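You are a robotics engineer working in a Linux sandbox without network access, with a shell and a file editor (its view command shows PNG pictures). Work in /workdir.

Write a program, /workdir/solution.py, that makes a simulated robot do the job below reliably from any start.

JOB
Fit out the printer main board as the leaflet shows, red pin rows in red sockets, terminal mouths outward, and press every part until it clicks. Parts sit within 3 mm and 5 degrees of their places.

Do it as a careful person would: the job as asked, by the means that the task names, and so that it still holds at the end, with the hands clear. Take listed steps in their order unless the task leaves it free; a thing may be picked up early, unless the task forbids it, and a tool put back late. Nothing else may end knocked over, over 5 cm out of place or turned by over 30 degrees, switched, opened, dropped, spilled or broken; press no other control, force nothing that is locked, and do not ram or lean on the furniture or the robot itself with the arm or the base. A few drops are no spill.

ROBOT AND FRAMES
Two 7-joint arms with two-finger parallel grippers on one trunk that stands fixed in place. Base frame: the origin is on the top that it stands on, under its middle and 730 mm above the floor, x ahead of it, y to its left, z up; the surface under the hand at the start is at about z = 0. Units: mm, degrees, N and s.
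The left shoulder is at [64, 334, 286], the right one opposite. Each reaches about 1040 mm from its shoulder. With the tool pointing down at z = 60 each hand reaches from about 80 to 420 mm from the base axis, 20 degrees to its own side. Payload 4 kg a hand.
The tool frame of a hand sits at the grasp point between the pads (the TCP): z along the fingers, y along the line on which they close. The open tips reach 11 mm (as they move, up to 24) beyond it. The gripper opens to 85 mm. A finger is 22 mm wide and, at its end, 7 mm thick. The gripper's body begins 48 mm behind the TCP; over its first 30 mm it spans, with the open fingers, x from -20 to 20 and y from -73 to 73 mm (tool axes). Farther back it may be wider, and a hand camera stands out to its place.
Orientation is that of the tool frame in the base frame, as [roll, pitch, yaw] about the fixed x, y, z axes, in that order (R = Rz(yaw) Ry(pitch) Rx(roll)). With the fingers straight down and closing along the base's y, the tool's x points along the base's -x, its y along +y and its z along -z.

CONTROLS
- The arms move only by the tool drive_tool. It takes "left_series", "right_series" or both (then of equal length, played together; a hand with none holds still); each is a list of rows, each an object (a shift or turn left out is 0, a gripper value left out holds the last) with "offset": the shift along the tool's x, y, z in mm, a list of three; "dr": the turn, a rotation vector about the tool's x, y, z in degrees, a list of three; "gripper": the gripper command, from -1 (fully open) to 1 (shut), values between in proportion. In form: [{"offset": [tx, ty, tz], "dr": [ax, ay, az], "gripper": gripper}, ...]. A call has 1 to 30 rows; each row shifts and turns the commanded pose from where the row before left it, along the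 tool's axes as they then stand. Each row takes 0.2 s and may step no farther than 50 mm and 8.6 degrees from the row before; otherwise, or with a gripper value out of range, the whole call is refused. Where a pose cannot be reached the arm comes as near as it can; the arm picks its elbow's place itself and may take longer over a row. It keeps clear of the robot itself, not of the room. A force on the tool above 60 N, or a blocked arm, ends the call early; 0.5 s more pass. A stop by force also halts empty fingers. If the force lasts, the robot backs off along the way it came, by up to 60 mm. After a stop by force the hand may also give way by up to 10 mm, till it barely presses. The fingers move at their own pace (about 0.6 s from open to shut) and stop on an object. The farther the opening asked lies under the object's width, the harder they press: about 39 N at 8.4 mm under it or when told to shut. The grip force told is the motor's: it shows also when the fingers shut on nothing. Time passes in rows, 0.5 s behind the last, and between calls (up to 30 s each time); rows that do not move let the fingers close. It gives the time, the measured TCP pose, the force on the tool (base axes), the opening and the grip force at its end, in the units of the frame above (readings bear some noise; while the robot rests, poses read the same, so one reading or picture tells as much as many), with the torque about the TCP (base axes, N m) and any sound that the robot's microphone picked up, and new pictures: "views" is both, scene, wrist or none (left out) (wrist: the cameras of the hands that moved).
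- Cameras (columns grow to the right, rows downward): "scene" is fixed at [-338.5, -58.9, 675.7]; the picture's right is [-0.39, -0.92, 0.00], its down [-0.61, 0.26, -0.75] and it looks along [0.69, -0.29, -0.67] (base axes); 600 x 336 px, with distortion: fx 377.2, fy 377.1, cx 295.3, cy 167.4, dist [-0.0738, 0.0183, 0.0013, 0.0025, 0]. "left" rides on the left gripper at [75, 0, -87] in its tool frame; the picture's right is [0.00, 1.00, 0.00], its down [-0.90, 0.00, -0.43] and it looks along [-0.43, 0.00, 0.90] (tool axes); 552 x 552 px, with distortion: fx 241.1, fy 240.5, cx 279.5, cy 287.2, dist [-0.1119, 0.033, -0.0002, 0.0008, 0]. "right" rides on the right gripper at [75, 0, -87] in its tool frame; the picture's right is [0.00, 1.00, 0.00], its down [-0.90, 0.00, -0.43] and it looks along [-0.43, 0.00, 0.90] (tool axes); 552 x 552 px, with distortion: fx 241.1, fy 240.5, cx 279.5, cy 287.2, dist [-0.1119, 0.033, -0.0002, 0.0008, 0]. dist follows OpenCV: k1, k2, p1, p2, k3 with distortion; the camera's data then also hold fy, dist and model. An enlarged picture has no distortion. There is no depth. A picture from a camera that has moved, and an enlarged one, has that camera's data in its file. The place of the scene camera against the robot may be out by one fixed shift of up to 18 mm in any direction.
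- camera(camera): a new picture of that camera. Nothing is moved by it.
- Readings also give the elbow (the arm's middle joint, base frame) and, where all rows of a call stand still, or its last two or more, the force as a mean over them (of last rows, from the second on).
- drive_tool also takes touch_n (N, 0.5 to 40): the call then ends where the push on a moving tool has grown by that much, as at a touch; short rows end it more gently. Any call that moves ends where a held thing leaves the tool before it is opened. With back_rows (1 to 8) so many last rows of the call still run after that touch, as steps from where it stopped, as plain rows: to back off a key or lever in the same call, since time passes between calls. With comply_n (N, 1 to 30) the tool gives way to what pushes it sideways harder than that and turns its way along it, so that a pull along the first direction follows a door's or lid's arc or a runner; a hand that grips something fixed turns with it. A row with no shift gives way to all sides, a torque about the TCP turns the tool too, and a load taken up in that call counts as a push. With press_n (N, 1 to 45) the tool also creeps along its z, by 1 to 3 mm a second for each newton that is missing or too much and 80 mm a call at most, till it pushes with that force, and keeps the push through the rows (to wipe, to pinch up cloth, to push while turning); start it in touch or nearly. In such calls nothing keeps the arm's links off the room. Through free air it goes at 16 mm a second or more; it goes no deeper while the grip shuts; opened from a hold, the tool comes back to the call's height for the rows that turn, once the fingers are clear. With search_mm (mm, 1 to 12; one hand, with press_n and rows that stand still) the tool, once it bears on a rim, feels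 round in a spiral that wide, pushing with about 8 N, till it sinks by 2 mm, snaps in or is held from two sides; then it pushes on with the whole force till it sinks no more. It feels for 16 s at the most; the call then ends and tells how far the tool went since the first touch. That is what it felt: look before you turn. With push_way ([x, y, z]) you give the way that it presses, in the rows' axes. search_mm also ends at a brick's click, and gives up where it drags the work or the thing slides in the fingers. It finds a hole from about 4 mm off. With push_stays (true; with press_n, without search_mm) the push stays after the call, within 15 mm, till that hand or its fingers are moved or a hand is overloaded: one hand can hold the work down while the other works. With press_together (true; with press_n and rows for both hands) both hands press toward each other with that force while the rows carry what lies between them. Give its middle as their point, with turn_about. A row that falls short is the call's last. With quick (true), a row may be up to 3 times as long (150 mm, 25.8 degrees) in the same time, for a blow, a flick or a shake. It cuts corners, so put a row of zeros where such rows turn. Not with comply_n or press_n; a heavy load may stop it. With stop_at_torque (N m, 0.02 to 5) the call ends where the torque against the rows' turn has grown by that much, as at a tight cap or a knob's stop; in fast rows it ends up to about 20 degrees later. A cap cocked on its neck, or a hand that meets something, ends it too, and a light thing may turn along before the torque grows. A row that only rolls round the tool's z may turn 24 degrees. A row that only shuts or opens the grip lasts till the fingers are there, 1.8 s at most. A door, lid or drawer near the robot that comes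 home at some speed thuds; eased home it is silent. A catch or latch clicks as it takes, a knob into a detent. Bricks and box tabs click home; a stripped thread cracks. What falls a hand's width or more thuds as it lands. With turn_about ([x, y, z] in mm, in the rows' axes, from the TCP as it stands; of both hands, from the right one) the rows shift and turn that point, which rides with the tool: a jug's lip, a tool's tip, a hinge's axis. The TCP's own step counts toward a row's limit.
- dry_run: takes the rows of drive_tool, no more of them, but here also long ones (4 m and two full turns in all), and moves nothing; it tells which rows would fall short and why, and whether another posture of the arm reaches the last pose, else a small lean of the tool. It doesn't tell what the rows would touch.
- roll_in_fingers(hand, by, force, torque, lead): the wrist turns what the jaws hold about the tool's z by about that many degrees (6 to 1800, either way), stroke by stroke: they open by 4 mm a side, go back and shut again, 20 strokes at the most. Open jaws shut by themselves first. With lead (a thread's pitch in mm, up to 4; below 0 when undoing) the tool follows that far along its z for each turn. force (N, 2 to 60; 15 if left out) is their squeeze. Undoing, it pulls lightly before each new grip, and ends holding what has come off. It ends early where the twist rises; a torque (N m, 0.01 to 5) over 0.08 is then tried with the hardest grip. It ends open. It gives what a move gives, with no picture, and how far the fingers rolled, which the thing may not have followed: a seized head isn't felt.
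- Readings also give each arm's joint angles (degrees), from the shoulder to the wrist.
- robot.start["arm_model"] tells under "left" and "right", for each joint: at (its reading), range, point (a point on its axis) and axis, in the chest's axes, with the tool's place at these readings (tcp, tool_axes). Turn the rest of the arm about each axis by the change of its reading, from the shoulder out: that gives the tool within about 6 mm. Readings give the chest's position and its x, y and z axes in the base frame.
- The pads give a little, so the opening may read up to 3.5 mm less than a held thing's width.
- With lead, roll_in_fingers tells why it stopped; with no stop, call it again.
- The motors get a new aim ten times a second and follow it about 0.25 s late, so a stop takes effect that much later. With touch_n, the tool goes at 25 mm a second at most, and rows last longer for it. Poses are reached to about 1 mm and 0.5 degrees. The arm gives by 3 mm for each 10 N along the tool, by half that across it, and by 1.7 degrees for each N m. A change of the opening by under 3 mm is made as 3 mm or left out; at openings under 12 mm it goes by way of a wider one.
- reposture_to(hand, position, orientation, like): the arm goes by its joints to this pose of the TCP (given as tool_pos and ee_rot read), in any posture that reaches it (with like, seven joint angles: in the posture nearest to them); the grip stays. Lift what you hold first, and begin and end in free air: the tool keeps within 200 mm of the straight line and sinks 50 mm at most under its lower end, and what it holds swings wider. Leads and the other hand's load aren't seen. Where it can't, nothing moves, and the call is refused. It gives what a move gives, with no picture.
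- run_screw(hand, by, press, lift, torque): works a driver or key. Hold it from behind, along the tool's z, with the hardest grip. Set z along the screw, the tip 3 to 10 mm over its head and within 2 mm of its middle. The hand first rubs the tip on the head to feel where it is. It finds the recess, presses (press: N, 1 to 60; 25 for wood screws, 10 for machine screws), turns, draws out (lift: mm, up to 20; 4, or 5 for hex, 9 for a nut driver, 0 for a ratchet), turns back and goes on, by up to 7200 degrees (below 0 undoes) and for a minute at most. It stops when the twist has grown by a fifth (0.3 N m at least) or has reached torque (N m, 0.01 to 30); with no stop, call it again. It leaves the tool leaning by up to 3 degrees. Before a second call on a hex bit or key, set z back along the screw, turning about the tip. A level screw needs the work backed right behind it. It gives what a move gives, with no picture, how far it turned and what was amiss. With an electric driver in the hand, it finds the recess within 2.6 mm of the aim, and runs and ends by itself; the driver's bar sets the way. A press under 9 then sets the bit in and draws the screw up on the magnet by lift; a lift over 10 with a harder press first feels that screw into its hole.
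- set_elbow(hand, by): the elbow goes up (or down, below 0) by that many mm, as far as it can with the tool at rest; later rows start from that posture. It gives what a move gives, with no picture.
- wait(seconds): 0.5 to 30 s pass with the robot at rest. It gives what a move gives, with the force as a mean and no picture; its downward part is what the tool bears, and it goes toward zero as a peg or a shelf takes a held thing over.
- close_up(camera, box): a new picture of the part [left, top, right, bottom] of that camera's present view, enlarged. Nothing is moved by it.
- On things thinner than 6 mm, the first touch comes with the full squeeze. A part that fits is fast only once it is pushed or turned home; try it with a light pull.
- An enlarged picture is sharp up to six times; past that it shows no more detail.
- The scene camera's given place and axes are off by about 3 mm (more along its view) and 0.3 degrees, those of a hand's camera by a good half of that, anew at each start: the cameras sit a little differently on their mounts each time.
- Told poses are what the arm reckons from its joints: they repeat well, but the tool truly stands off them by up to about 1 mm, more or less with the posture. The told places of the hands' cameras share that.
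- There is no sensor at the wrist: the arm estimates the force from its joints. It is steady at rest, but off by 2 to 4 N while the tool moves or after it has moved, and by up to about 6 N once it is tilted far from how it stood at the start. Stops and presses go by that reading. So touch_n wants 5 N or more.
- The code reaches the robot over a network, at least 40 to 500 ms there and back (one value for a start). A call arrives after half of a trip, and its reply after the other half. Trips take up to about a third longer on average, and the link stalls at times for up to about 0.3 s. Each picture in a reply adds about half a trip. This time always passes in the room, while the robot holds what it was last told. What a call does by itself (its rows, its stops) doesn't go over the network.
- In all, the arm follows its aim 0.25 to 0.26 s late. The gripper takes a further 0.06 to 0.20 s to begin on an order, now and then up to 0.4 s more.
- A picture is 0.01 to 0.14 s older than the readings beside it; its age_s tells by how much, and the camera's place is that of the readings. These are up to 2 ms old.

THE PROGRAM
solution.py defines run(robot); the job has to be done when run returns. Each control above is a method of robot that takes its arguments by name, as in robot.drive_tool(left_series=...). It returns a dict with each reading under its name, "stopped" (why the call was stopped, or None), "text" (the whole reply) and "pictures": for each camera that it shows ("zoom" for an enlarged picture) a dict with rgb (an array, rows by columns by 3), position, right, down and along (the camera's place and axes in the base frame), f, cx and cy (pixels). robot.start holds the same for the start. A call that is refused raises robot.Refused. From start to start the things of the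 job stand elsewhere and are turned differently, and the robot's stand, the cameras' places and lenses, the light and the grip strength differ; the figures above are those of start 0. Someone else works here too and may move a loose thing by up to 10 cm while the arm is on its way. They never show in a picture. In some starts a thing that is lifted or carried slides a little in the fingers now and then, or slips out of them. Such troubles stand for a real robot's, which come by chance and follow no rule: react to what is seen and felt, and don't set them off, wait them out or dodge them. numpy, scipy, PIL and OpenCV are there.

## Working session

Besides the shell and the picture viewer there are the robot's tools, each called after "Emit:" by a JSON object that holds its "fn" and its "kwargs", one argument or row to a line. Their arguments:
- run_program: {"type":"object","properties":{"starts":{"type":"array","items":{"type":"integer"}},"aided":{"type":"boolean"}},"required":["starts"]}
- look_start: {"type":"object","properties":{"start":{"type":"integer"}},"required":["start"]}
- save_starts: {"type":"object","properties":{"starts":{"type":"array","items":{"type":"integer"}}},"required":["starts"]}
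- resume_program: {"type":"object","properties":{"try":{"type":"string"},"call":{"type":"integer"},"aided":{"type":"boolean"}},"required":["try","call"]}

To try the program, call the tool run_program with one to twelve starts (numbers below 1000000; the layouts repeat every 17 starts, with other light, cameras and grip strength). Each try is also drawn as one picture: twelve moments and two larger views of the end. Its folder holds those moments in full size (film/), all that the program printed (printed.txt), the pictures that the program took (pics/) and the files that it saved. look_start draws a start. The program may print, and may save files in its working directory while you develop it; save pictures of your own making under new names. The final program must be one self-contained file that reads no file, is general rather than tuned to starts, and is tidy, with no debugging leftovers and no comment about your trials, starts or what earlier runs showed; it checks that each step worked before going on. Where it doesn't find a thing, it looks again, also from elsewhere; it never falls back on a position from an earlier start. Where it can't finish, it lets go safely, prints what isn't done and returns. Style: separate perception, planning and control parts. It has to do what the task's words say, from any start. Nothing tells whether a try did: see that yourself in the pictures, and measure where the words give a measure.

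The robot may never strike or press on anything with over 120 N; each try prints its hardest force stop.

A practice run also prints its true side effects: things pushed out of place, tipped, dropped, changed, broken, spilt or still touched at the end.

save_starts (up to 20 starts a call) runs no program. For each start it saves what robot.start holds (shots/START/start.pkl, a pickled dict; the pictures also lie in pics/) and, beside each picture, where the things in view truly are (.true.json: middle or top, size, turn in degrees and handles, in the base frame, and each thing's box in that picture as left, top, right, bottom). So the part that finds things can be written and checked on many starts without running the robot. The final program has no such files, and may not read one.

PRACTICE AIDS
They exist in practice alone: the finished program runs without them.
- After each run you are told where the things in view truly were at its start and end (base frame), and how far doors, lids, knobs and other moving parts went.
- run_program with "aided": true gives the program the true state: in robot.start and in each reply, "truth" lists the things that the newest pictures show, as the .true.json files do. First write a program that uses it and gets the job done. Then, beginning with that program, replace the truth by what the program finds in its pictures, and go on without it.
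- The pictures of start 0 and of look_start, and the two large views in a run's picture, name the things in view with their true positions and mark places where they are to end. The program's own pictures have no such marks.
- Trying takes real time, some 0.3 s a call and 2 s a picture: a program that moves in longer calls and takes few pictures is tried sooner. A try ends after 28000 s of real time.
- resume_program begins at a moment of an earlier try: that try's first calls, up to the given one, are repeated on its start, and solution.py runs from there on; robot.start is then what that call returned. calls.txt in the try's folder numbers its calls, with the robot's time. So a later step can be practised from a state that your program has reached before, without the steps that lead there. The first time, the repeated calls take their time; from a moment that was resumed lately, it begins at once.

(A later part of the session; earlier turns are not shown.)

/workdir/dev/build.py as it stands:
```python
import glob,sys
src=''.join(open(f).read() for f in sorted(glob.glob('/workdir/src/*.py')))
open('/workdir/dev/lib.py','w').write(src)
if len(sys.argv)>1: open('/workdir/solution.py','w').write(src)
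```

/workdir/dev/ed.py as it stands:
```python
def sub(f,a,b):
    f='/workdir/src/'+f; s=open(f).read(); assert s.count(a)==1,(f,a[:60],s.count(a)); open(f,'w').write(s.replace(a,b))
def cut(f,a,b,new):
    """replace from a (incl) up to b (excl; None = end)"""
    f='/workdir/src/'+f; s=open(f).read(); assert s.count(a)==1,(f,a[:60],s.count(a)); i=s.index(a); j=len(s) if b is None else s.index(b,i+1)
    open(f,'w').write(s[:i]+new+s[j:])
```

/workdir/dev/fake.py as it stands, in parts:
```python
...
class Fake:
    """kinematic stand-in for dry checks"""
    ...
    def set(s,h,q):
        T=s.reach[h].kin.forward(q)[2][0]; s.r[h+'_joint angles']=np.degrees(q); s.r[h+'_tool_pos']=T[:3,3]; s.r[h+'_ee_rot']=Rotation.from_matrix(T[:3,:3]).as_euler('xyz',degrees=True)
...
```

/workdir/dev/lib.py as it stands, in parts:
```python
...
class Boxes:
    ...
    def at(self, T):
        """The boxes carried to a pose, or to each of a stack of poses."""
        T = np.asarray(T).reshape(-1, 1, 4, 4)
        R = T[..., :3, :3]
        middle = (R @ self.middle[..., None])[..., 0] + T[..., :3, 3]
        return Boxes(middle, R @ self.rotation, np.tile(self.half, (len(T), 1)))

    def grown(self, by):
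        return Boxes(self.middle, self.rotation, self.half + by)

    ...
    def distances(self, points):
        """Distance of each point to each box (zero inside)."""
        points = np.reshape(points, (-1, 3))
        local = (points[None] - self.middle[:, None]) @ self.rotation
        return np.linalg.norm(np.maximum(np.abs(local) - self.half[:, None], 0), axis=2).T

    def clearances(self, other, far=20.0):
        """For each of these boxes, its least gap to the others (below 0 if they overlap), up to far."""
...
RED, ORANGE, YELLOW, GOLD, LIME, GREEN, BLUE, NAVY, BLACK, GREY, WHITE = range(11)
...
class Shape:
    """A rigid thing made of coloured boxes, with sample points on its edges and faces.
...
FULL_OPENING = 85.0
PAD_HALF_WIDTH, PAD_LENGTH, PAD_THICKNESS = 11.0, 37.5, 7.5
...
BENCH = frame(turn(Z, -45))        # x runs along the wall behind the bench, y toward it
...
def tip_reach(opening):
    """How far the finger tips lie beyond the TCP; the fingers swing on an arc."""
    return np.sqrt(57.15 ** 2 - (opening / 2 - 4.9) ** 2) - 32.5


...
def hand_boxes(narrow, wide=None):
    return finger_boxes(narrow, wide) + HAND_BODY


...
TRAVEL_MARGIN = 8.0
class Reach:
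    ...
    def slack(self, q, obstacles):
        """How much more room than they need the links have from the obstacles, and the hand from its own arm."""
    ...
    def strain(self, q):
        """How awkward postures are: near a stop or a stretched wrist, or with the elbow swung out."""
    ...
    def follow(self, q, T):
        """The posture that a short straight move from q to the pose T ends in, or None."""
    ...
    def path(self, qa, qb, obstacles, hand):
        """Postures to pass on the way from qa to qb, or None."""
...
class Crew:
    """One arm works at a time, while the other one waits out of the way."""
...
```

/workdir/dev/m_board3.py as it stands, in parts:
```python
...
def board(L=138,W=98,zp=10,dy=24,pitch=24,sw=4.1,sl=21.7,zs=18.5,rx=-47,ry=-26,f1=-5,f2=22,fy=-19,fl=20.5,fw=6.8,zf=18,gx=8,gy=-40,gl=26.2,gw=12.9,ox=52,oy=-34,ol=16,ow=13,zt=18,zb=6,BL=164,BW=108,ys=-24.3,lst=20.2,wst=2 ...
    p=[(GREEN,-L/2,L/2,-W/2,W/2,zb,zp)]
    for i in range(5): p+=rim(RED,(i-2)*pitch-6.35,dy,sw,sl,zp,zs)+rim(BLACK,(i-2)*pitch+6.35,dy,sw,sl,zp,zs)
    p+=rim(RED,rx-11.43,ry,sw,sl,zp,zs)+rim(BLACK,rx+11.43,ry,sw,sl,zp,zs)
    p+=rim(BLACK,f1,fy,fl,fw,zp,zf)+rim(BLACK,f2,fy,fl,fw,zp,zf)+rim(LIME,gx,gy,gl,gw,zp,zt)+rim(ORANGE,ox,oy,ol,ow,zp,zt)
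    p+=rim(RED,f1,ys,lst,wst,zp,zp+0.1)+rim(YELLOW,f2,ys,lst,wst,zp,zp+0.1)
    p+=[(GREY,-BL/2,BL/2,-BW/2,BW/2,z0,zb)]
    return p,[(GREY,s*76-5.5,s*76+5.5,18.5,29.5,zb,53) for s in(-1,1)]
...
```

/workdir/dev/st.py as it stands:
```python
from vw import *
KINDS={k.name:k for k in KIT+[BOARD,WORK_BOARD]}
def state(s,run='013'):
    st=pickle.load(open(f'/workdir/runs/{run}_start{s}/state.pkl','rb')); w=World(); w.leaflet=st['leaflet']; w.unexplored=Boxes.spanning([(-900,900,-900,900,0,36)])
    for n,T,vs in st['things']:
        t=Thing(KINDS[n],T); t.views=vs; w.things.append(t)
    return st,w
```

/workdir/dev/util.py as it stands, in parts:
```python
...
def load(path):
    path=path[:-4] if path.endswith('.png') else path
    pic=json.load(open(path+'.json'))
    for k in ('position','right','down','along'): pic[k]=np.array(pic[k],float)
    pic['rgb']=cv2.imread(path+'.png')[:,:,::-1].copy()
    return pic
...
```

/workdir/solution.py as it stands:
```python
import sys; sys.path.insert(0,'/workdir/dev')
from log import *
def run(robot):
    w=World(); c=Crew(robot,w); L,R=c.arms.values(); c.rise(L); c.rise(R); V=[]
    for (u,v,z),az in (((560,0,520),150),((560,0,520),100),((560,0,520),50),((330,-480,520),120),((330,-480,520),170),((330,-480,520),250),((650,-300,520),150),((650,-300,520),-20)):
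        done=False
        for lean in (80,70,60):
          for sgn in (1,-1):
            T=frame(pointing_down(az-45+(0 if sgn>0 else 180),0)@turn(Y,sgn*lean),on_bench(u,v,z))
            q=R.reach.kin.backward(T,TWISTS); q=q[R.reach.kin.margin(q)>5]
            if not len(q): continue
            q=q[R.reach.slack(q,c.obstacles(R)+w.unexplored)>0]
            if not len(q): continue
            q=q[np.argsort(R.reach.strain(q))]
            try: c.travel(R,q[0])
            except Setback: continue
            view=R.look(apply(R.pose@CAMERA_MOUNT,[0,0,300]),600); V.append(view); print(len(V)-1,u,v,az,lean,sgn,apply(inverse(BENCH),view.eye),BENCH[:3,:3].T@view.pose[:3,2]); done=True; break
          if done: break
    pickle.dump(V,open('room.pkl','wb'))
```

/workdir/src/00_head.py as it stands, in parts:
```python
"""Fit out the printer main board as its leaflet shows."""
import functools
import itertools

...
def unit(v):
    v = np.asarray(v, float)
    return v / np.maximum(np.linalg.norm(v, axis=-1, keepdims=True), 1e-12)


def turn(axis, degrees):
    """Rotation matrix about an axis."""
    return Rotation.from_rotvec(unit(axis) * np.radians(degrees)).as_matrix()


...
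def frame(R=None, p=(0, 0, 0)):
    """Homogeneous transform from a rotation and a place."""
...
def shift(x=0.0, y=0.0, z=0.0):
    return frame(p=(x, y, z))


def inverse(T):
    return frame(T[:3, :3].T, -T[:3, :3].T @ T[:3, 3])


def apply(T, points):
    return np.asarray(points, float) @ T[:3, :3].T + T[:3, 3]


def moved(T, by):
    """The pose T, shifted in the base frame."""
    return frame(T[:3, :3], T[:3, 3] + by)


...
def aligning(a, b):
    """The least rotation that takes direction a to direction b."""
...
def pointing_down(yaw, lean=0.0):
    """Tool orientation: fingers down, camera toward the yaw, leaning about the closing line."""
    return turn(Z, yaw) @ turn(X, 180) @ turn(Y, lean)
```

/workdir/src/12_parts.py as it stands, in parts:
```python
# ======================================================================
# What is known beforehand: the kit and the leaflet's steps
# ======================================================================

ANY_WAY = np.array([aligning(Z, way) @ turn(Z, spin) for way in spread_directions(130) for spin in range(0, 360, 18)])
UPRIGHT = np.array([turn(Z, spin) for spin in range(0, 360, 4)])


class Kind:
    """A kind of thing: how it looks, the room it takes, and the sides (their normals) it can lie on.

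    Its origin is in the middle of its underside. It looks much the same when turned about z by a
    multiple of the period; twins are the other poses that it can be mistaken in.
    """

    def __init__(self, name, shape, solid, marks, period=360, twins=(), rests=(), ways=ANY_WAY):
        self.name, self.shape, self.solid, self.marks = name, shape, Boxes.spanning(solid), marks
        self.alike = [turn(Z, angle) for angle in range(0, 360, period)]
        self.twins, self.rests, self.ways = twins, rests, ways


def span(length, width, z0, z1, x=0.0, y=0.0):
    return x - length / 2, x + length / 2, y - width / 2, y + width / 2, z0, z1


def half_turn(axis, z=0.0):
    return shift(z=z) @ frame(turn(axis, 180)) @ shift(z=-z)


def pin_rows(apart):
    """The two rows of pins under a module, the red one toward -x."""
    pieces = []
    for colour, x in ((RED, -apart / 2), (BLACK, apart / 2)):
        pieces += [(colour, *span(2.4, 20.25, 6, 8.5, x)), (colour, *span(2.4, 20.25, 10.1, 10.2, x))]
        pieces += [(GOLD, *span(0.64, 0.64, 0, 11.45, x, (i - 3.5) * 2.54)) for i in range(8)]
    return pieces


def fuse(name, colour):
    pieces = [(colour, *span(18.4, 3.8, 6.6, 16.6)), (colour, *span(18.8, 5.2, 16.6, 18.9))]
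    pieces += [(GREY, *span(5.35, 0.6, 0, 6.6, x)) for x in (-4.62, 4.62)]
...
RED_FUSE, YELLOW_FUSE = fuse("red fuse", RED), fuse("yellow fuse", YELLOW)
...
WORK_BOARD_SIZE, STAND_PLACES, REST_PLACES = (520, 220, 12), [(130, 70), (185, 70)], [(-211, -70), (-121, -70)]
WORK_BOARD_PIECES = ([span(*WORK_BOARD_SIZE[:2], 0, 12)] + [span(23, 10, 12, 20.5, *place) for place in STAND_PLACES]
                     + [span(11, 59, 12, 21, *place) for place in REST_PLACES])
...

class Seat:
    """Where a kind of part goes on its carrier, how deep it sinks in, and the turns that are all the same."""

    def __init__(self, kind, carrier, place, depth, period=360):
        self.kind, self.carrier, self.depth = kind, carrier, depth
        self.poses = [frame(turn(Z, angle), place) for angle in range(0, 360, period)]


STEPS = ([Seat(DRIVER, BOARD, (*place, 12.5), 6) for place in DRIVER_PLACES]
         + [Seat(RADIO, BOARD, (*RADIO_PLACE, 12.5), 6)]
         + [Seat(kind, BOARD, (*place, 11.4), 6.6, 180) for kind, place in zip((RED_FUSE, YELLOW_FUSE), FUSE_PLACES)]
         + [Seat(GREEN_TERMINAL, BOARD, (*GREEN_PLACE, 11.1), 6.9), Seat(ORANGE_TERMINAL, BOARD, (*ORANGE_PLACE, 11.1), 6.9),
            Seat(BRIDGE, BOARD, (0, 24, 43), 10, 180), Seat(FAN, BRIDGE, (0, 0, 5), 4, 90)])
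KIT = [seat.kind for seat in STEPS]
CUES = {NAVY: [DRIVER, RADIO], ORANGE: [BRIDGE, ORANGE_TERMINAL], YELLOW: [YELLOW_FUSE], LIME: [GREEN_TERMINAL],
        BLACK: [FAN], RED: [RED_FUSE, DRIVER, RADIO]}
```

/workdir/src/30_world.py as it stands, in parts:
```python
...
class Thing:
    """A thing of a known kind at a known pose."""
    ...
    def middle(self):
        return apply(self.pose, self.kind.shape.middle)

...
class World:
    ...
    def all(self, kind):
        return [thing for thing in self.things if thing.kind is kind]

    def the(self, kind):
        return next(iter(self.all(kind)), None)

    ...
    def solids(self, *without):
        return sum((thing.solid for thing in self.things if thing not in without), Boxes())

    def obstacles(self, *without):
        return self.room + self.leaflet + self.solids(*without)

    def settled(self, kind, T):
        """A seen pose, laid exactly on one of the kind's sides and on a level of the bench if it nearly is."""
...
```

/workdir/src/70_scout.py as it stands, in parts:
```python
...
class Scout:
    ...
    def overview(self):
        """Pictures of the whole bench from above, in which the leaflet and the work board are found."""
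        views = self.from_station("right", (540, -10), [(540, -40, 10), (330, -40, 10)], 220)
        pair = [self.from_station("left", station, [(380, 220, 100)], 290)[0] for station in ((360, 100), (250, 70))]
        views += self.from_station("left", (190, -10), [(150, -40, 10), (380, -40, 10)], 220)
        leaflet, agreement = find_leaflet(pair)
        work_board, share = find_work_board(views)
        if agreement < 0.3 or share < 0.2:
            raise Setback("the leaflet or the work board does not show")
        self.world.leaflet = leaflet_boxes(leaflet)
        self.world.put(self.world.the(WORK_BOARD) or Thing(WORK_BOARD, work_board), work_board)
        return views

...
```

```bash
cd /workdir && export OMP_NUM_THREADS=1 && python3 - <<'E'
import sys; sys.path.insert(0,'dev')
from ed import *
cut('12_parts.py','WORK_BOARD_PIECES = ','class Seat','''WORK_BOARD_PIECES = [span(*WORK_BOARD_SIZE[:2], 0, 12)] + [span(10, 58, 12, 21.5, *place) for place in REST_PLACES]
WORK_BOARD = Kind("work board", Shape([(GREY, *piece) for piece in WORK_BOARD_PIECES], spacing=20), WORK_BOARD_PIECES, ())
STAND = Kind("fuse stand", Shape([(GREY, *span(21.3, 7.8, 0, 8)), (BLACK, *span(16.7, 3, 8, 8.02))], spacing=0.5),
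             [span(21.3, 7.8, 0, 8)], (), rests=[Z])


''')
sub('12_parts.py','KIT = [seat.kind for seat in STEPS]\n','''KIT = [seat.kind for seat in STEPS]
STAND_SEATS = {kind: Seat(kind, STAND, (0, 0, 2.5), 5.5, 180) for kind in (RED_FUSE, YELLOW_FUSE)}
''')
sub('30_world.py','''        return self.room + self.leaflet + self.solids(*without)
''','''        """All that is solid, with a margin for what is not known exactly."""
        return sum((thing.solid.grown((1.5, 1.5, 0) if thing.kind is WORK_BOARD else 0.8)
                    for thing in self.things if thing not in without), self.room + self.leaflet)

    def level_under(self, points):
        """The height of the bench, or of the work board on it, under each point."""
        local = apply(inverse(self.the(WORK_BOARD).pose), points)
        return WORK_BOARD_SIZE[2] * np.all(np.abs(local[..., :2]) < np.array(WORK_BOARD_SIZE[:2]) / 2, axis=-1)
''')
sub('70_scout.py','''        self.world.put(self.world.the(WORK_BOARD) or Thing(WORK_BOARD, work_board), work_board)
''','''        self.world.things = [thing for thing in self.world.things if thing.kind not in (WORK_BOARD, STAND)]
        self.world.things += [Thing(WORK_BOARD, work_board)]
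        self.world.things += [Thing(STAND, work_board @ shift(*place, WORK_BOARD_SIZE[2])) for place in STAND_PLACES]
''')
open('src/50_grips.py','w').write('''

# ======================================================================
# Planning: grips
# ======================================================================

SIDE_GAP = 3.0          # between each pad and the part, on the way in and out


class Grips:
    """The ways in which the pads can take a kind of part.

    For each: the part's pose in the tool frame, the opening, a cost that grows as the pads hold less surely,
    the tool's slant from the part's axis, and a number shared by the grips that differ only by a shift.
    """

    def __init__(self, kind):
        rows = [self.sideways(kind, closing, angle) for closing in (X, Y) for angle in np.arange(-172.5, 181, 7.5)]
        rows = [(frame(turn(Z, roll)) @ holds, *rest) for holds, *rest in rows for roll in (0, 180)]
        self.holds, self.widths, self.costs, self.slants = (np.concatenate(column) for column in zip(*rows))
        self.families = np.repeat(np.arange(len(rows)), [len(row[0]) for row in rows])
        self.tools = np.linalg.inv(self.holds)

    @staticmethod
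    def sideways(kind, closing, angle):
        """The grips that close along one of the part's axes and come from one direction."""
        solid, across = kind.solid, np.cross(closing, Z)
        cell = max(0.5, kind.shape.radius / 80)
        a, z = np.meshgrid(*(np.arange((solid.corners() @ way).min() + cell / 2, (solid.corners() @ way).max(), cell)
                             for way in (across, Z)))
        cells = a.reshape(-1, 1) * across + z.reshape(-1, 1) * Z
        thickness = np.max((solid.distances(cells) == 0) * 2 * (solid.half @ closing), axis=1)
        cells, thickness = cells[thickness > 0], thickness[thickness > 0]
        ahead = turn(closing, angle) @ -Z
        side = np.cross(closing, ahead)
        s, t = cells @ side, cells @ ahead
        middles, tips = np.arange(-26, 27, 2.0), np.arange(t.min() + 2, min(t.max() + 2, t.min() + 26), 1.0)

        def under_pad(weights, margin):
            return (weights * (np.abs(s - middles[:, None]) < PAD_HALF_WIDTH + margin)) @ (t[:, None] < tips + margin)

        width, patch, lever = np.zeros((3, len(middles), len(tips)))
        for level in np.unique(thickness):
            met, face = under_pad(1.0 * (thickness == level), 1) > 0, 1.0 * (thickness > level - 0.5)
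            count = under_pad(face, -1)
            width[met], patch[met] = level, count[met] * cell ** 2
            lever[met] = (under_pad(face * (cells @ across), -1) / np.maximum(count, 1))[met]
        i, j = np.nonzero((patch > 5) & (width > 4) & (width < FULL_OPENING - 10))
        R = np.stack([side, closing, ahead])
        holds = np.tile(frame(R), (len(i), 1, 1))
        holds[:, 0, 3], holds[:, 2, 3] = -middles[i], tip_reach(width[i, j]) - tips[j]
        centring = (middles[i] - kind.shape.middle @ side) / PAD_HALF_WIDTH
        costs = 25 / patch[i, j] + (lever[i, j] / 5) ** 2 + 0.5 * centring ** 2
        return holds, width[i, j], costs, np.full(len(i), abs(angle))

    def room_over_level(self, which, ups):
        """For some grips and an upward way in the part's frame, how low the pads and the rest of the hand come."""
        pads, rest = np.zeros((2, len(which)))
        for width in np.unique(self.widths[which]):
            some = self.widths[which] == width
            holds, boxes = self.holds[which[some]], hand_boxes(width, width + 2 * SIDE_GAP)
            up = (holds[:, :3, :3] @ np.broadcast_to(ups, (len(which), 3))[some, :, None])[..., 0]
            heights = up @ boxes.middle.T - np.abs(up) @ boxes.half.T - np.sum(up * holds[:, :3, 3], axis=1)[:, None]
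            pads[some], rest[some] = heights[:, :2].min(axis=1), heights[:, 2:].min(axis=1)
        return pads, rest

    def crowding(self, which, pose, obstacles, way=Z):
        """For some grips on the part at a pose, a cost for the hand's nearness to things on its way in."""
        pads, rest = self.room_over_level(which, pose[2, :3])
        costs = np.where((pads + pose[2, 3] > 0.3) & (rest + pose[2, 3] > 1.5), 0.0, np.inf)
        near = obstacles[obstacles.distances(pose[:3, 3])[0] < 330]
        for width in np.unique(self.widths[which]):
            boxes = hand_boxes(width, width + 2 * SIDE_GAP)
            for height in (0, 12, 30):
                some = np.nonzero((self.widths[which] == width) & np.isfinite(costs))[0]
                tools = moved(pose, height * way) @ self.tools[which[some]]
                room = boxes.at(tools).clearances(near, 5).reshape(len(some), len(boxes))
                costs[some] = np.maximum(costs[some], crowding_cost(room))
        return costs

    def best_of_families(self, which, costs, count):
        """The places in a selection of grips of the few cheapest ones in each family, the cheapest first."""
        order = np.argsort(costs)
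        order = order[np.isfinite(costs[order])]
        taken = collections.Counter()
        return np.array([i for i in order if taken.update([self.families[which[i]]]) or taken[self.families[which[i]]] <= count], int)


def crowding_cost(room):
    """From the room that each box of a hand has (pads first), a cost, which is endless if they would touch."""
    pads, rest = room[:, :2].min(axis=1), room[:, 2:].min(axis=1)
    return np.where((pads > 0.3) & (rest > 1.5), 0.8 / np.maximum(pads + 0.5, 0.1) + 2.5 / np.maximum(rest, 0.1), np.inf)


grips_of = functools.cache(Grips)


# ======================================================================
# Planning: transfers
# ======================================================================

class Stop:
    """A tool pose at which a part is taken or left, and the pose and posture above it that it is reached from."""

    def __init__(self, tool, hover, posture, cost):
        self.tool, self.hover, self.posture, self.cost = tool, hover, posture, cost


class Transfer:
    """One arm takes a part in one grip and leaves it at a goal pose: on a level, or in a seat of a carrier."""

    def __init__(self, arm, part, grip, pick, put, goal, cost, seat=None, carrier=None):
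        grips = grips_of(part.kind)
        self.arm, self.part, self.hold, self.width = arm, part, grips.holds[grip], grips.widths[grip]
        self.pick, self.put, self.goal, self.seat, self.carrier = pick, put, goal, seat, carrier
        self.cost = cost + 0.4 * (pick.cost + put.cost)


class Planner:
    """Finds the next transfer that brings a part nearer to its seat."""

    def __init__(self, crew):
        self.crew, self.world = crew, crew.world

    def obstacles(self, *without):
        return sum((arm.reach.base for arm in self.crew.arms.values()), self.world.obstacles(*without))

    def stop(self, arm, T, boxes, *without, way=Z):
        """How an arm, with boxes that ride with its tool, comes to the pose T along a way; None if it can't."""
        obstacles = self.crew.obstacles(arm, *without)
        postures, costs = arm.reach.postures(T, obstacles)
        if not len(postures):
            return None
        all_round = obstacles + self.crew.obstacles(arm) + self.world.unexplored + arm.reach.base
        for height in range(20, 121, 10):
            room = boxes.at(moved(T, height * way)).clearances(obstacles + arm.reach.base, 5).min()
            if room < 1.5:
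                return None
            if boxes.at(moved(T, height * way)).clearances(all_round, 15).min() > TRAVEL_MARGIN + 2:
                break
        else:
            return None
        for q, cost in zip(postures[:4], costs):
            for share in (0.5, 1):
                q = None if q is None else arm.reach.follow(q, moved(T, share * height * way))
            if q is not None and arm.reach.slack(q[None], all_round)[0] > 0:
                return Stop(T, moved(T, height * way), q, cost)
        return None

    def pick_stop(self, arm, part, grip):
        grips = grips_of(part.kind)
        width = grips.widths[grip]
        boxes = hand_boxes(width, width + 2 * SIDE_GAP)
        return self.stop(arm, part.pose @ grips.tools[grip], boxes, part)

    def put_stop(self, arm, part, grip, goal, way=Z):
        grips = grips_of(part.kind)
        boxes = hand_boxes(grips.widths[grip]) + part.kind.solid.at(grips.holds[grip])
        return self.stop(arm, goal @ grips.tools[grip], boxes, part, way=way)

    def pick_costs(self, part, which, extra):
        """The most promising of some grips for taking a part, with their costs; extra costs are added."""
        grips = grips_of(part.kind)
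        pads, rest = grips.room_over_level(which, part.pose[2, :3])
        floor = part.solid.corners()[:, 2].min() - part.pose[2, 3]
        level = part.pose[2, 3] + floor < 6
        costs = grips.costs[which] + extra
        costs[(pads < floor * level - (not level) * part.pose[2, 3]) | (rest < 1.5 - part.pose[2, 3])] = np.inf
        few = grips.best_of_families(which, costs, 60)
        return which[few], costs[few] + grips.crowding(which[few], part.pose, self.obstacles(part))

    def into_seat(self, part, seat, carrier, most_slant):
        """The best transfer of a part straight into a seat."""
        grips, options = grips_of(part.kind), []
        which = np.nonzero(grips.slants <= most_slant)[0]
        which, costs = self.pick_costs(part, which, (grips.slants[which] / (most_slant / 2)) ** 2)
        which, costs = which[np.isfinite(costs)], costs[np.isfinite(costs)]
        for pose in seat.poses:
            goal = carrier.pose @ pose
            totals = costs + grips.crowding(which, goal, self.obstacles(part), goal[:3, 2])
            options += [(totals[i], which[i], goal) for i in grips.best_of_families(which, totals, 1)]
        best = None
        for cost, grip, goal in sorted(options, key=lambda option: option[0]):
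            if best and cost > best.cost:
                break
            for arm in self.crew.arms.values():
                put = self.put_stop(arm, part, grip, goal, goal[:3, 2])
                pick = put and self.pick_stop(arm, part, grip)
                if pick:
                    best = cheaper(best, Transfer(arm, part, grip, pick, put, goal, cost, seat, carrier))
        return best

    def free_spots(self, part, arms):
        """Places on the work board to set a part down, where one of some arms takes it with ease, and their costs."""
        board, (length, width, height) = self.world.the(WORK_BOARD), WORK_BOARD_SIZE
        spots = apply(board.pose, [(x, y, height) for x in np.arange(-length / 2 + 30, length / 2 - 29, 20)
                                   for y in np.arange(-width / 2 + 30, width / 2 - 29, 20)])
        others = self.world.solids(part, board) + board.solid[1:]
        room = others.distances(spots).min(axis=1) - part.kind.shape.radius
        spots, costs = spots[room > 14], 30 / np.minimum(room[room > 14], 45)
        for i, spot in enumerate(spots):
            T = frame(pointing_down(225), spot + 35 * Z)
            strains = [arm.reach.postures(T, self.world.room)[1] for arm in arms]
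            costs[i] += min([0.5 * strain[0] for strain in strains if len(strain)], default=np.inf)
            costs[i] += 60 / max(self.world.leaflet.distances(spot + 150 * Z).min() - 60, 1)
        order = np.argsort(costs)[:min(24, np.isfinite(costs).sum())]
        return spots[order], costs[order]

    def onto_level(self, part, rests, next_arms):
        """The best transfer that leaves a part on one of some of its sides, within easy reach of one of some arms."""
        grips, options = grips_of(part.kind), []
        every, corners = np.arange(len(grips.costs)), part.kind.solid.corners()
        for rest, tip in itertools.product(rests, (0, 4, 8)):
            ahead = grips.tools[:, :3, 2]
            ups = unit(rest - np.tan(np.radians(tip)) * unit(ahead - np.outer(ahead @ rest, rest)))
            floor = (ups @ corners.T).min(axis=1)
            pads, others = grips.room_over_level(every, ups)
            extra = crowding_cost(np.minimum(np.stack([pads - 0.7, pads - 0.7, others], axis=1) - floor[:, None], 8)) + (tip / 6) ** 2
            which, costs = self.pick_costs(part, every, extra)
            options += [(costs[i], which[i], ups[which[i]]) for i in grips.best_of_families(which, costs, 1)]
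        best, (spots, spot_costs) = None, self.free_spots(part, next_arms)
        for cost, grip, up in sorted(options, key=lambda option: option[0]):
            if not len(spots) or best and cost + spot_costs[0] + 1 > best.cost:
                break
            picks = [(arm, self.pick_stop(arm, part, grip)) for arm in self.crew.arms.values()]
            picks = [(arm, pick) for arm, pick in picks if pick]
            if not picks:
                continue
            goals = np.array([frame(turn(Z, yaw) @ aligning(up, Z)) for yaw in range(0, 360, 20)] * len(spots))
            goals[:, :3, 3] = np.repeat(spots, 18, axis=0) - (corners @ up).min() * Z
            goals[:, :2, 3] -= (goals[:, :3, :3] @ part.kind.shape.middle)[:, :2]
            boxes = hand_boxes(grips.widths[grip], grips.widths[grip] + 2 * SIDE_GAP)
            room = boxes.at(goals @ grips.tools[grip]).clearances(self.obstacles(part), 12).reshape(len(goals), -1)
            totals = np.repeat(spot_costs, 18) + crowding_cost(room)
            for arm, pick in picks:
                wrists = apply(inverse(shift(*arm.reach.kin.shoulder)), (goals @ grips.tools[grip] @ shift(z=-arm.reach.kin.hand))[:, :3, 3])
                stretch = ((np.linalg.norm(wrists, axis=1) - 500) / 200) ** 2
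                for i in np.argsort(totals + stretch)[:20]:
                    put = np.isfinite(totals[i]) and self.put_stop(arm, part, grip, goals[i])
                    if put:
                        best = cheaper(best, Transfer(arm, part, grip, pick, put, goals[i], cost + totals[i]))
        return best

    def inserters(self, seat, carrier):
        """The arms that can reach a seat."""
        grips, goal = grips_of(seat.kind), carrier.pose @ seat.poses[0]
        which = np.nonzero(grips.slants <= 23)[0]
        tools = goal @ grips.tools[which[grips.best_of_families(which, grips.costs[which], 1)]]
        return [arm for arm in self.crew.arms.values()
                if any(len(arm.reach.postures(T, self.crew.obstacles(arm))[0]) for T in tools)]

    def upright(self, part, arms):
        """The best transfer that stands a part upright, or else turns it toward that, or else frees it."""
        kind, up = part.kind, part.pose[2, :3]
        if kind in STAND_SEATS:
            stands = [stand for stand in self.world.all(STAND) if self.world.solids(stand, part, self.world.the(WORK_BOARD))
                      .distances(stand.middle + 6 * Z).min() > 12 and set(arms) & set(self.inserters(STAND_SEATS[kind], stand))]
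            found = functools.reduce(cheaper, [self.into_seat(part, STAND_SEATS[kind], stand, 90) for stand in stands], None)
        else:
            found = self.onto_level(part, [Z], arms)
        sides = [rest for rest in kind.rests if -0.5 < rest[2] < 0.5]
        if not found and sides and up[2] < 0.5:
            found = self.onto_level(part, sides, self.crew.arms.values())
        return found

    def next_transfer(self, seat, carrier):
        """The transfer to make next for a seat, or None."""
        parts = [part for part in self.world.all(seat.kind) if not part.seat]
        direct = [self.into_seat(part, seat, carrier, 30) for part in parts]
        if any(direct):
            return functools.reduce(cheaper, direct)
        arms = self.inserters(seat, carrier)
        for part in sorted(parts, key=lambda part: -self.world.solids(part, self.world.the(WORK_BOARD)).distances(part.middle).min()):
            found = self.upright(part, arms)
            if found:
                return found
        return None


def cheaper(a, b):
    return b if a is None or b and b.cost < a.cost else a
''')
sub('00_head.py','import functools\n','import collections\nimport functools\n')
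E
python3 dev/build.py
cat > dev/t_plan.py <<'E'
from st import *
from fake import Fake
import time
def truth_world(s):
    "world from the collected close views"
    return pickle.load(open(f'/workdir/dev/worlds/{s}.pkl','rb'))
def lean(T): return np.degrees(np.arccos(-T[2,2]))*(1 if T[2,0]>0 else -1)
def desc(t):
    g=t.hold; return '%s w%.0f slant %.0f lean %.0f>%.0f %s c%.1f(%.1f,%.1f)'%(t.arm.name[0],t.width,np.degrees(np.arccos(-g[2,2])),lean(t.pick.tool),lean(t.put.tool),'seat' if t.seat and t.carrier.kind is not STAND else 'stand' if t.seat else apply(inverse(BENCH),t.goal[:3,3])[:2].round().astype(int),t.cost,t.pick.cost,t.put.cost)
def play(s,w,quiet=False):
    c=Crew(Fake(s),w); p=Planner(c); t00=time.time(); n=0
    for seat in STEPS:
        car=w.the(seat.carrier); out=[]
        for k in range(5):
            t0=time.time(); t=p.next_transfer(seat,car)
            if not t:
                out.append('NONE '+str([(apply(inverse(BENCH),x.middle).round(),round(np.degrees(np.arccos(x.pose[2,2])))) for x in w.all(seat.kind) if not x.seat])); break
            n+=1
            out.append(('t%.0f '%np.degrees(np.arccos(np.clip(t.part.pose[2,2],-1,1))))+desc(t)+' %.1fs'%(time.time()-t0))
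            if t.seat is seat: t.part.pose=t.goal; t.part.seat=seat; break
            if t.seat: t.part.pose=t.goal@shift(z=-1.1); continue
            up=max((t.goal[:3,:3]@r for r in t.part.kind.rests),key=lambda x:x[2]); m=apply(t.goal,t.part.kind.shape.middle)
            t.part.pose=w.settled(t.part.kind,frame(p=m)@frame(aligning(up,Z))@frame(p=-m)@t.goal)
        if not quiet or out[-1].startswith('NONE') or len(out)>2: print(s,seat.kind.name[:8],' | '.join(out),flush=True)
    print(s,'transfers',n,'time %.0f'%(time.time()-t00),flush=True)
if __name__=='__main__':
    for k in set(KIT): t0=time.time(); print(k.name,len(grips_of(k).costs),'%.1f'%(time.time()-t0),end='; ')
    for s in map(int,sys.argv[1:]):
        st,w=state(s); w.things+=[Thing(STAND,w.the(WORK_BOARD).pose@shift(*p,12)) for p in STAND_PLACES]; play(s,w)
E
timeout 550 python3 dev/t_plan.py 0
```

```text
orange terminal 56918 0.2; green terminal 63862 0.3; fan 80104 0.3; radio module 50796 0.4; red fuse 39530 0.2; fan bridge 12240 0.1; stepper driver 52358 0.3; yellow fuse 39530 0.2; /workdir/dev/t_plan.py:17: RuntimeWarning: invalid value encountered in arccos
  out.append('NONE '+str([(apply(inverse(BENCH),x.middle).round(),round(np.degrees(np.arccos(x.pose[2,2])))) for x in w.all(seat.kind) if not x.seat])); break
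Traceback (most recent call last):
  File "/workdir/dev/t_plan.py", line 29, in <module>
    st,w=state(s); w.things+=[Thing(STAND,w.the(WORK_BOARD).pose@shift(*p,12)) for p in STAND_PLACES]; play(s,w)
                                                                                                       ~~~~^^^^^
  File "/workdir/dev/t_plan.py", line 17, in play
    out.append('NONE '+str([(apply(inverse(BENCH),x.middle).round(),round(np.degrees(np.arccos(x.pose[2,2])))) for x in w.all(seat.kind) if not x.seat])); break
                                                                    ~~~~~^^^^^^^^^^^^^^^^^^^^^^^^^^^^^^^^^^^^
ValueError: cannot convert float NaN to integer
```

```bash
cd /workdir && export OMP_NUM_THREADS=1 && sed -i 's/round(np.degrees(np.arccos(x.pose\[2,2\])))/round(np.degrees(np.arccos(np.clip(x.pose[2,2],-1,1))))/' dev/t_plan.py && cat > dev/t4.py <<'E'
from t_plan import *
st,w=state(0); c=Crew(Fake(0),w); p=Planner(c); part=[x for x in w.all(DRIVER) if x.pose[2,2]>.99][0]; g=grips_of(DRIVER)
which=np.nonzero(g.slants<=30)[0]; wh,co=p.pick_costs(part,which,0); print(len(wh),np.isfinite(co).sum(),np.sort(co)[:5])
goal=w.the(BOARD).pose@STEPS[0].poses[0]; cr=g.crowding(wh,goal,p.obstacles(part)); print(np.sort(cr+co)[:5]); i=wh[np.argmin(cr+co)]; print(g.holds[i],g.widths[i])
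L=c.arms['left']; print(p.put_stop(L,part,i,goal),p.pick_stop(L,part,i)); print(L.reach.postures(goal@g.tools[i],c.obstacles(L))[1])
E
python3 dev/t4.py
```

```text
2160 909 [0.96 0.96 0.97 0.97 0.98]
[1.64 1.65 1.65 1.65 1.66]
[[ 1.   -0.    0.    0.  ]
 [-0.   -1.    0.    0.  ]
 [ 0.    0.   -1.   37.38]
 [ 0.    0.    0.    1.  ]] 13.0
None None
[0.01 0.02 0.09 0.12 0.28 0.33 0.57 0.58 0.66 0.88 1.   1.   1.14 1.15 1.21 1.22 1.29 1.38 1.38 1.6  1.6  1.61 1.69 1.72 1.77 1.77 1.81 1.9  2.17 2.23 2.39 2.39 2.4
 2.4  3.33 3.33 3.4  3.41 3.41 4.58 4.58 4.69 4.69 6.16 6.16]
```

```bash
cd /workdir && export OMP_NUM_THREADS=1 && cat >> dev/t4.py <<'E'
T=part.pose@g.tools[i]; b=hand_boxes(13,19); ob=c.obstacles(L,part); ar=ob+c.obstacles(L)+w.unexplored+L.reach.base
for h in (20,40,60): print(b.at(moved(T,h*Z)).clearances(ob+L.reach.base,5).min(),b.at(moved(T,h*Z)).clearances(ar,15).min())
q=L.reach.postures(T,ob)[0][0]; print(L.reach.follow(q,moved(T,15*Z)),q, L.reach.slack(q[None],ar))
E
python3 dev/t4.py | tail -5
```

```text
 2.4  3.33 3.33 3.4  3.41 3.41 4.58 4.58 4.69 4.69 6.16 6.16]
5.0 -3.250000000000206
5.0 15.0
5.0 15.0
[ 1.54  0.54  0.42  2.23 -0.49  0.46 -1.49] [ 1.49  0.58  0.35  2.24 -0.5   0.4  -1.49] [-54.4]
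```

```bash
cd /workdir && export OMP_NUM_THREADS=1 && python3 - <<'E'
import sys; sys.path.insert(0,'dev')
from ed import *
cut('50_grips.py','        all_round = obstacles + self.crew','        for q, cost in zip(postures[:4]','''        all_round = self.crew.obstacles(arm) + self.world.unexplored
        for height in range(20, 121, 10):
            raised = boxes.at(moved(T, height * way))
            if raised.clearances(obstacles + arm.reach.base, 5).min() < 1.5:
                return None
            if raised.clearances(all_round, 15).min() > TRAVEL_MARGIN + 2:
                break
        else:
            return None
''')
E
python3 dev/build.py; timeout 550 python3 dev/t_plan.py 0
```

```text
orange terminal 56918 0.1; green terminal 63862 0.2; fan 80104 0.2; radio module 50796 0.2; red fuse 39530 0.1; fan bridge 12240 0.1; stepper driver 52358 0.2; yellow fuse 39530 0.1; 0 stepper  t0 l w13 slant 0 lean 0>nan seat c1.7(0.0,0.0) 0.8s
0 stepper  t0 l w13 slant 0 lean -0>nan seat c1.8(0.5,0.0) 0.4s
0 stepper  t104 l w18 slant 90 lean -14>-14 [185  31] c4.9(0.4,0.0) 1.8s | t104 l w13 slant 45 lean 59>-45 [580 -19] c5.2(0.1,0.0) 0.6s | t0 r w13 slant 8 lean -8>-7 seat c2.8(0.1,2.1) 0.5s
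0 stepper  t104 l w20 slant 68 lean -37>64 [180  22] c7.6(0.1,0.7) 0.5s | t0 l w13 slant 0 lean 0>nan seat c1.7(0.0,0.0) 0.4s
0 stepper  t180 r w13 slant 112 lean 68>-5 [590 -23] c5.5(0.6,0.0) 2.3s | t107 r w15 slant 112 lean 5>5 [583  -9] c3.4(0.0,0.0) 2.4s | t107 r w9 slant 38 lean 70>-38 [580 -19] c4.9(1.2,0.0) 0.5s | t0 r w13 slant 8 lean -7>-7 seat c2.4(0.0,1.1) 0.5s
0 radio mo t0 l w34 slant 8 lean -8>-7 seat c2.9(0.0,0.0) 0.3s
0 red fuse t87 l w19 slant 45 lean 42>38 [112  16] c7.3(0.1,0.0) 1.1s | t87 l w19 slant 82 lean -4>-0 [195  13] c5.1(0.0,0.0) 1.0s | t87 l w19 slant 82 lean 4>4 [179  30] c5.0(0.0,0.0) 1.3s | t87 l w19 slant 82 lean 4>4 [179  30] c5.0(0.0,0.0) 1.3s | t87 l w19 slant 82 lean 4>4 [179  30] c5.0(0.0,0.0) 1.4s
0 yellow f t87 l w19 slant 82 lean 4>0 [228  77] c5.0(0.0,0.0) 1.5s | t87 l w19 slant 82 lean 4>4 [229  77] c5.2(0.0,0.0) 1.2s | t87 l w19 slant 82 lean 4>4 [229  77] c5.2(0.0,0.0) 1.2s | t87 l w19 slant 82 lean 4>4 [229  77] c5.2(0.0,0.0) 1.1s | t87 l w19 slant 82 lean 4>4 [229  77] c5.2(0.0,0.0) 1.1s
0 green te t90 r w24 slant 30 lean 60>-30 [580 -19] c3.6(0.3,0.0) 0.6s | t0 r w24 slant 15 lean -15>-15 seat c3.4(0.0,1.8) 0.7s
0 orange t t90 l w14 slant 75 lean -15>67 [579 -78] c6.7(0.0,0.0) 0.7s | t0 r w13 slant 8 lean -7>-7 seat c3.1(0.1,2.9) 0.6s
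0 fan brid t0 l w48 slant 0 lean nan>nan seat c1.5(0.0,0.0) 0.4s
0 fan t24 r w40 slant 23 lean -35>-22 seat c5.1(1.2,0.0) 2.3s
0 transfers 28 time 28/workdir/dev/t_plan.py:7: RuntimeWarning: invalid value encountered in arccos
  def lean(T): return np.degrees(np.arccos(-T[2,2]))*(1 if T[2,0]>0 else -1)
```

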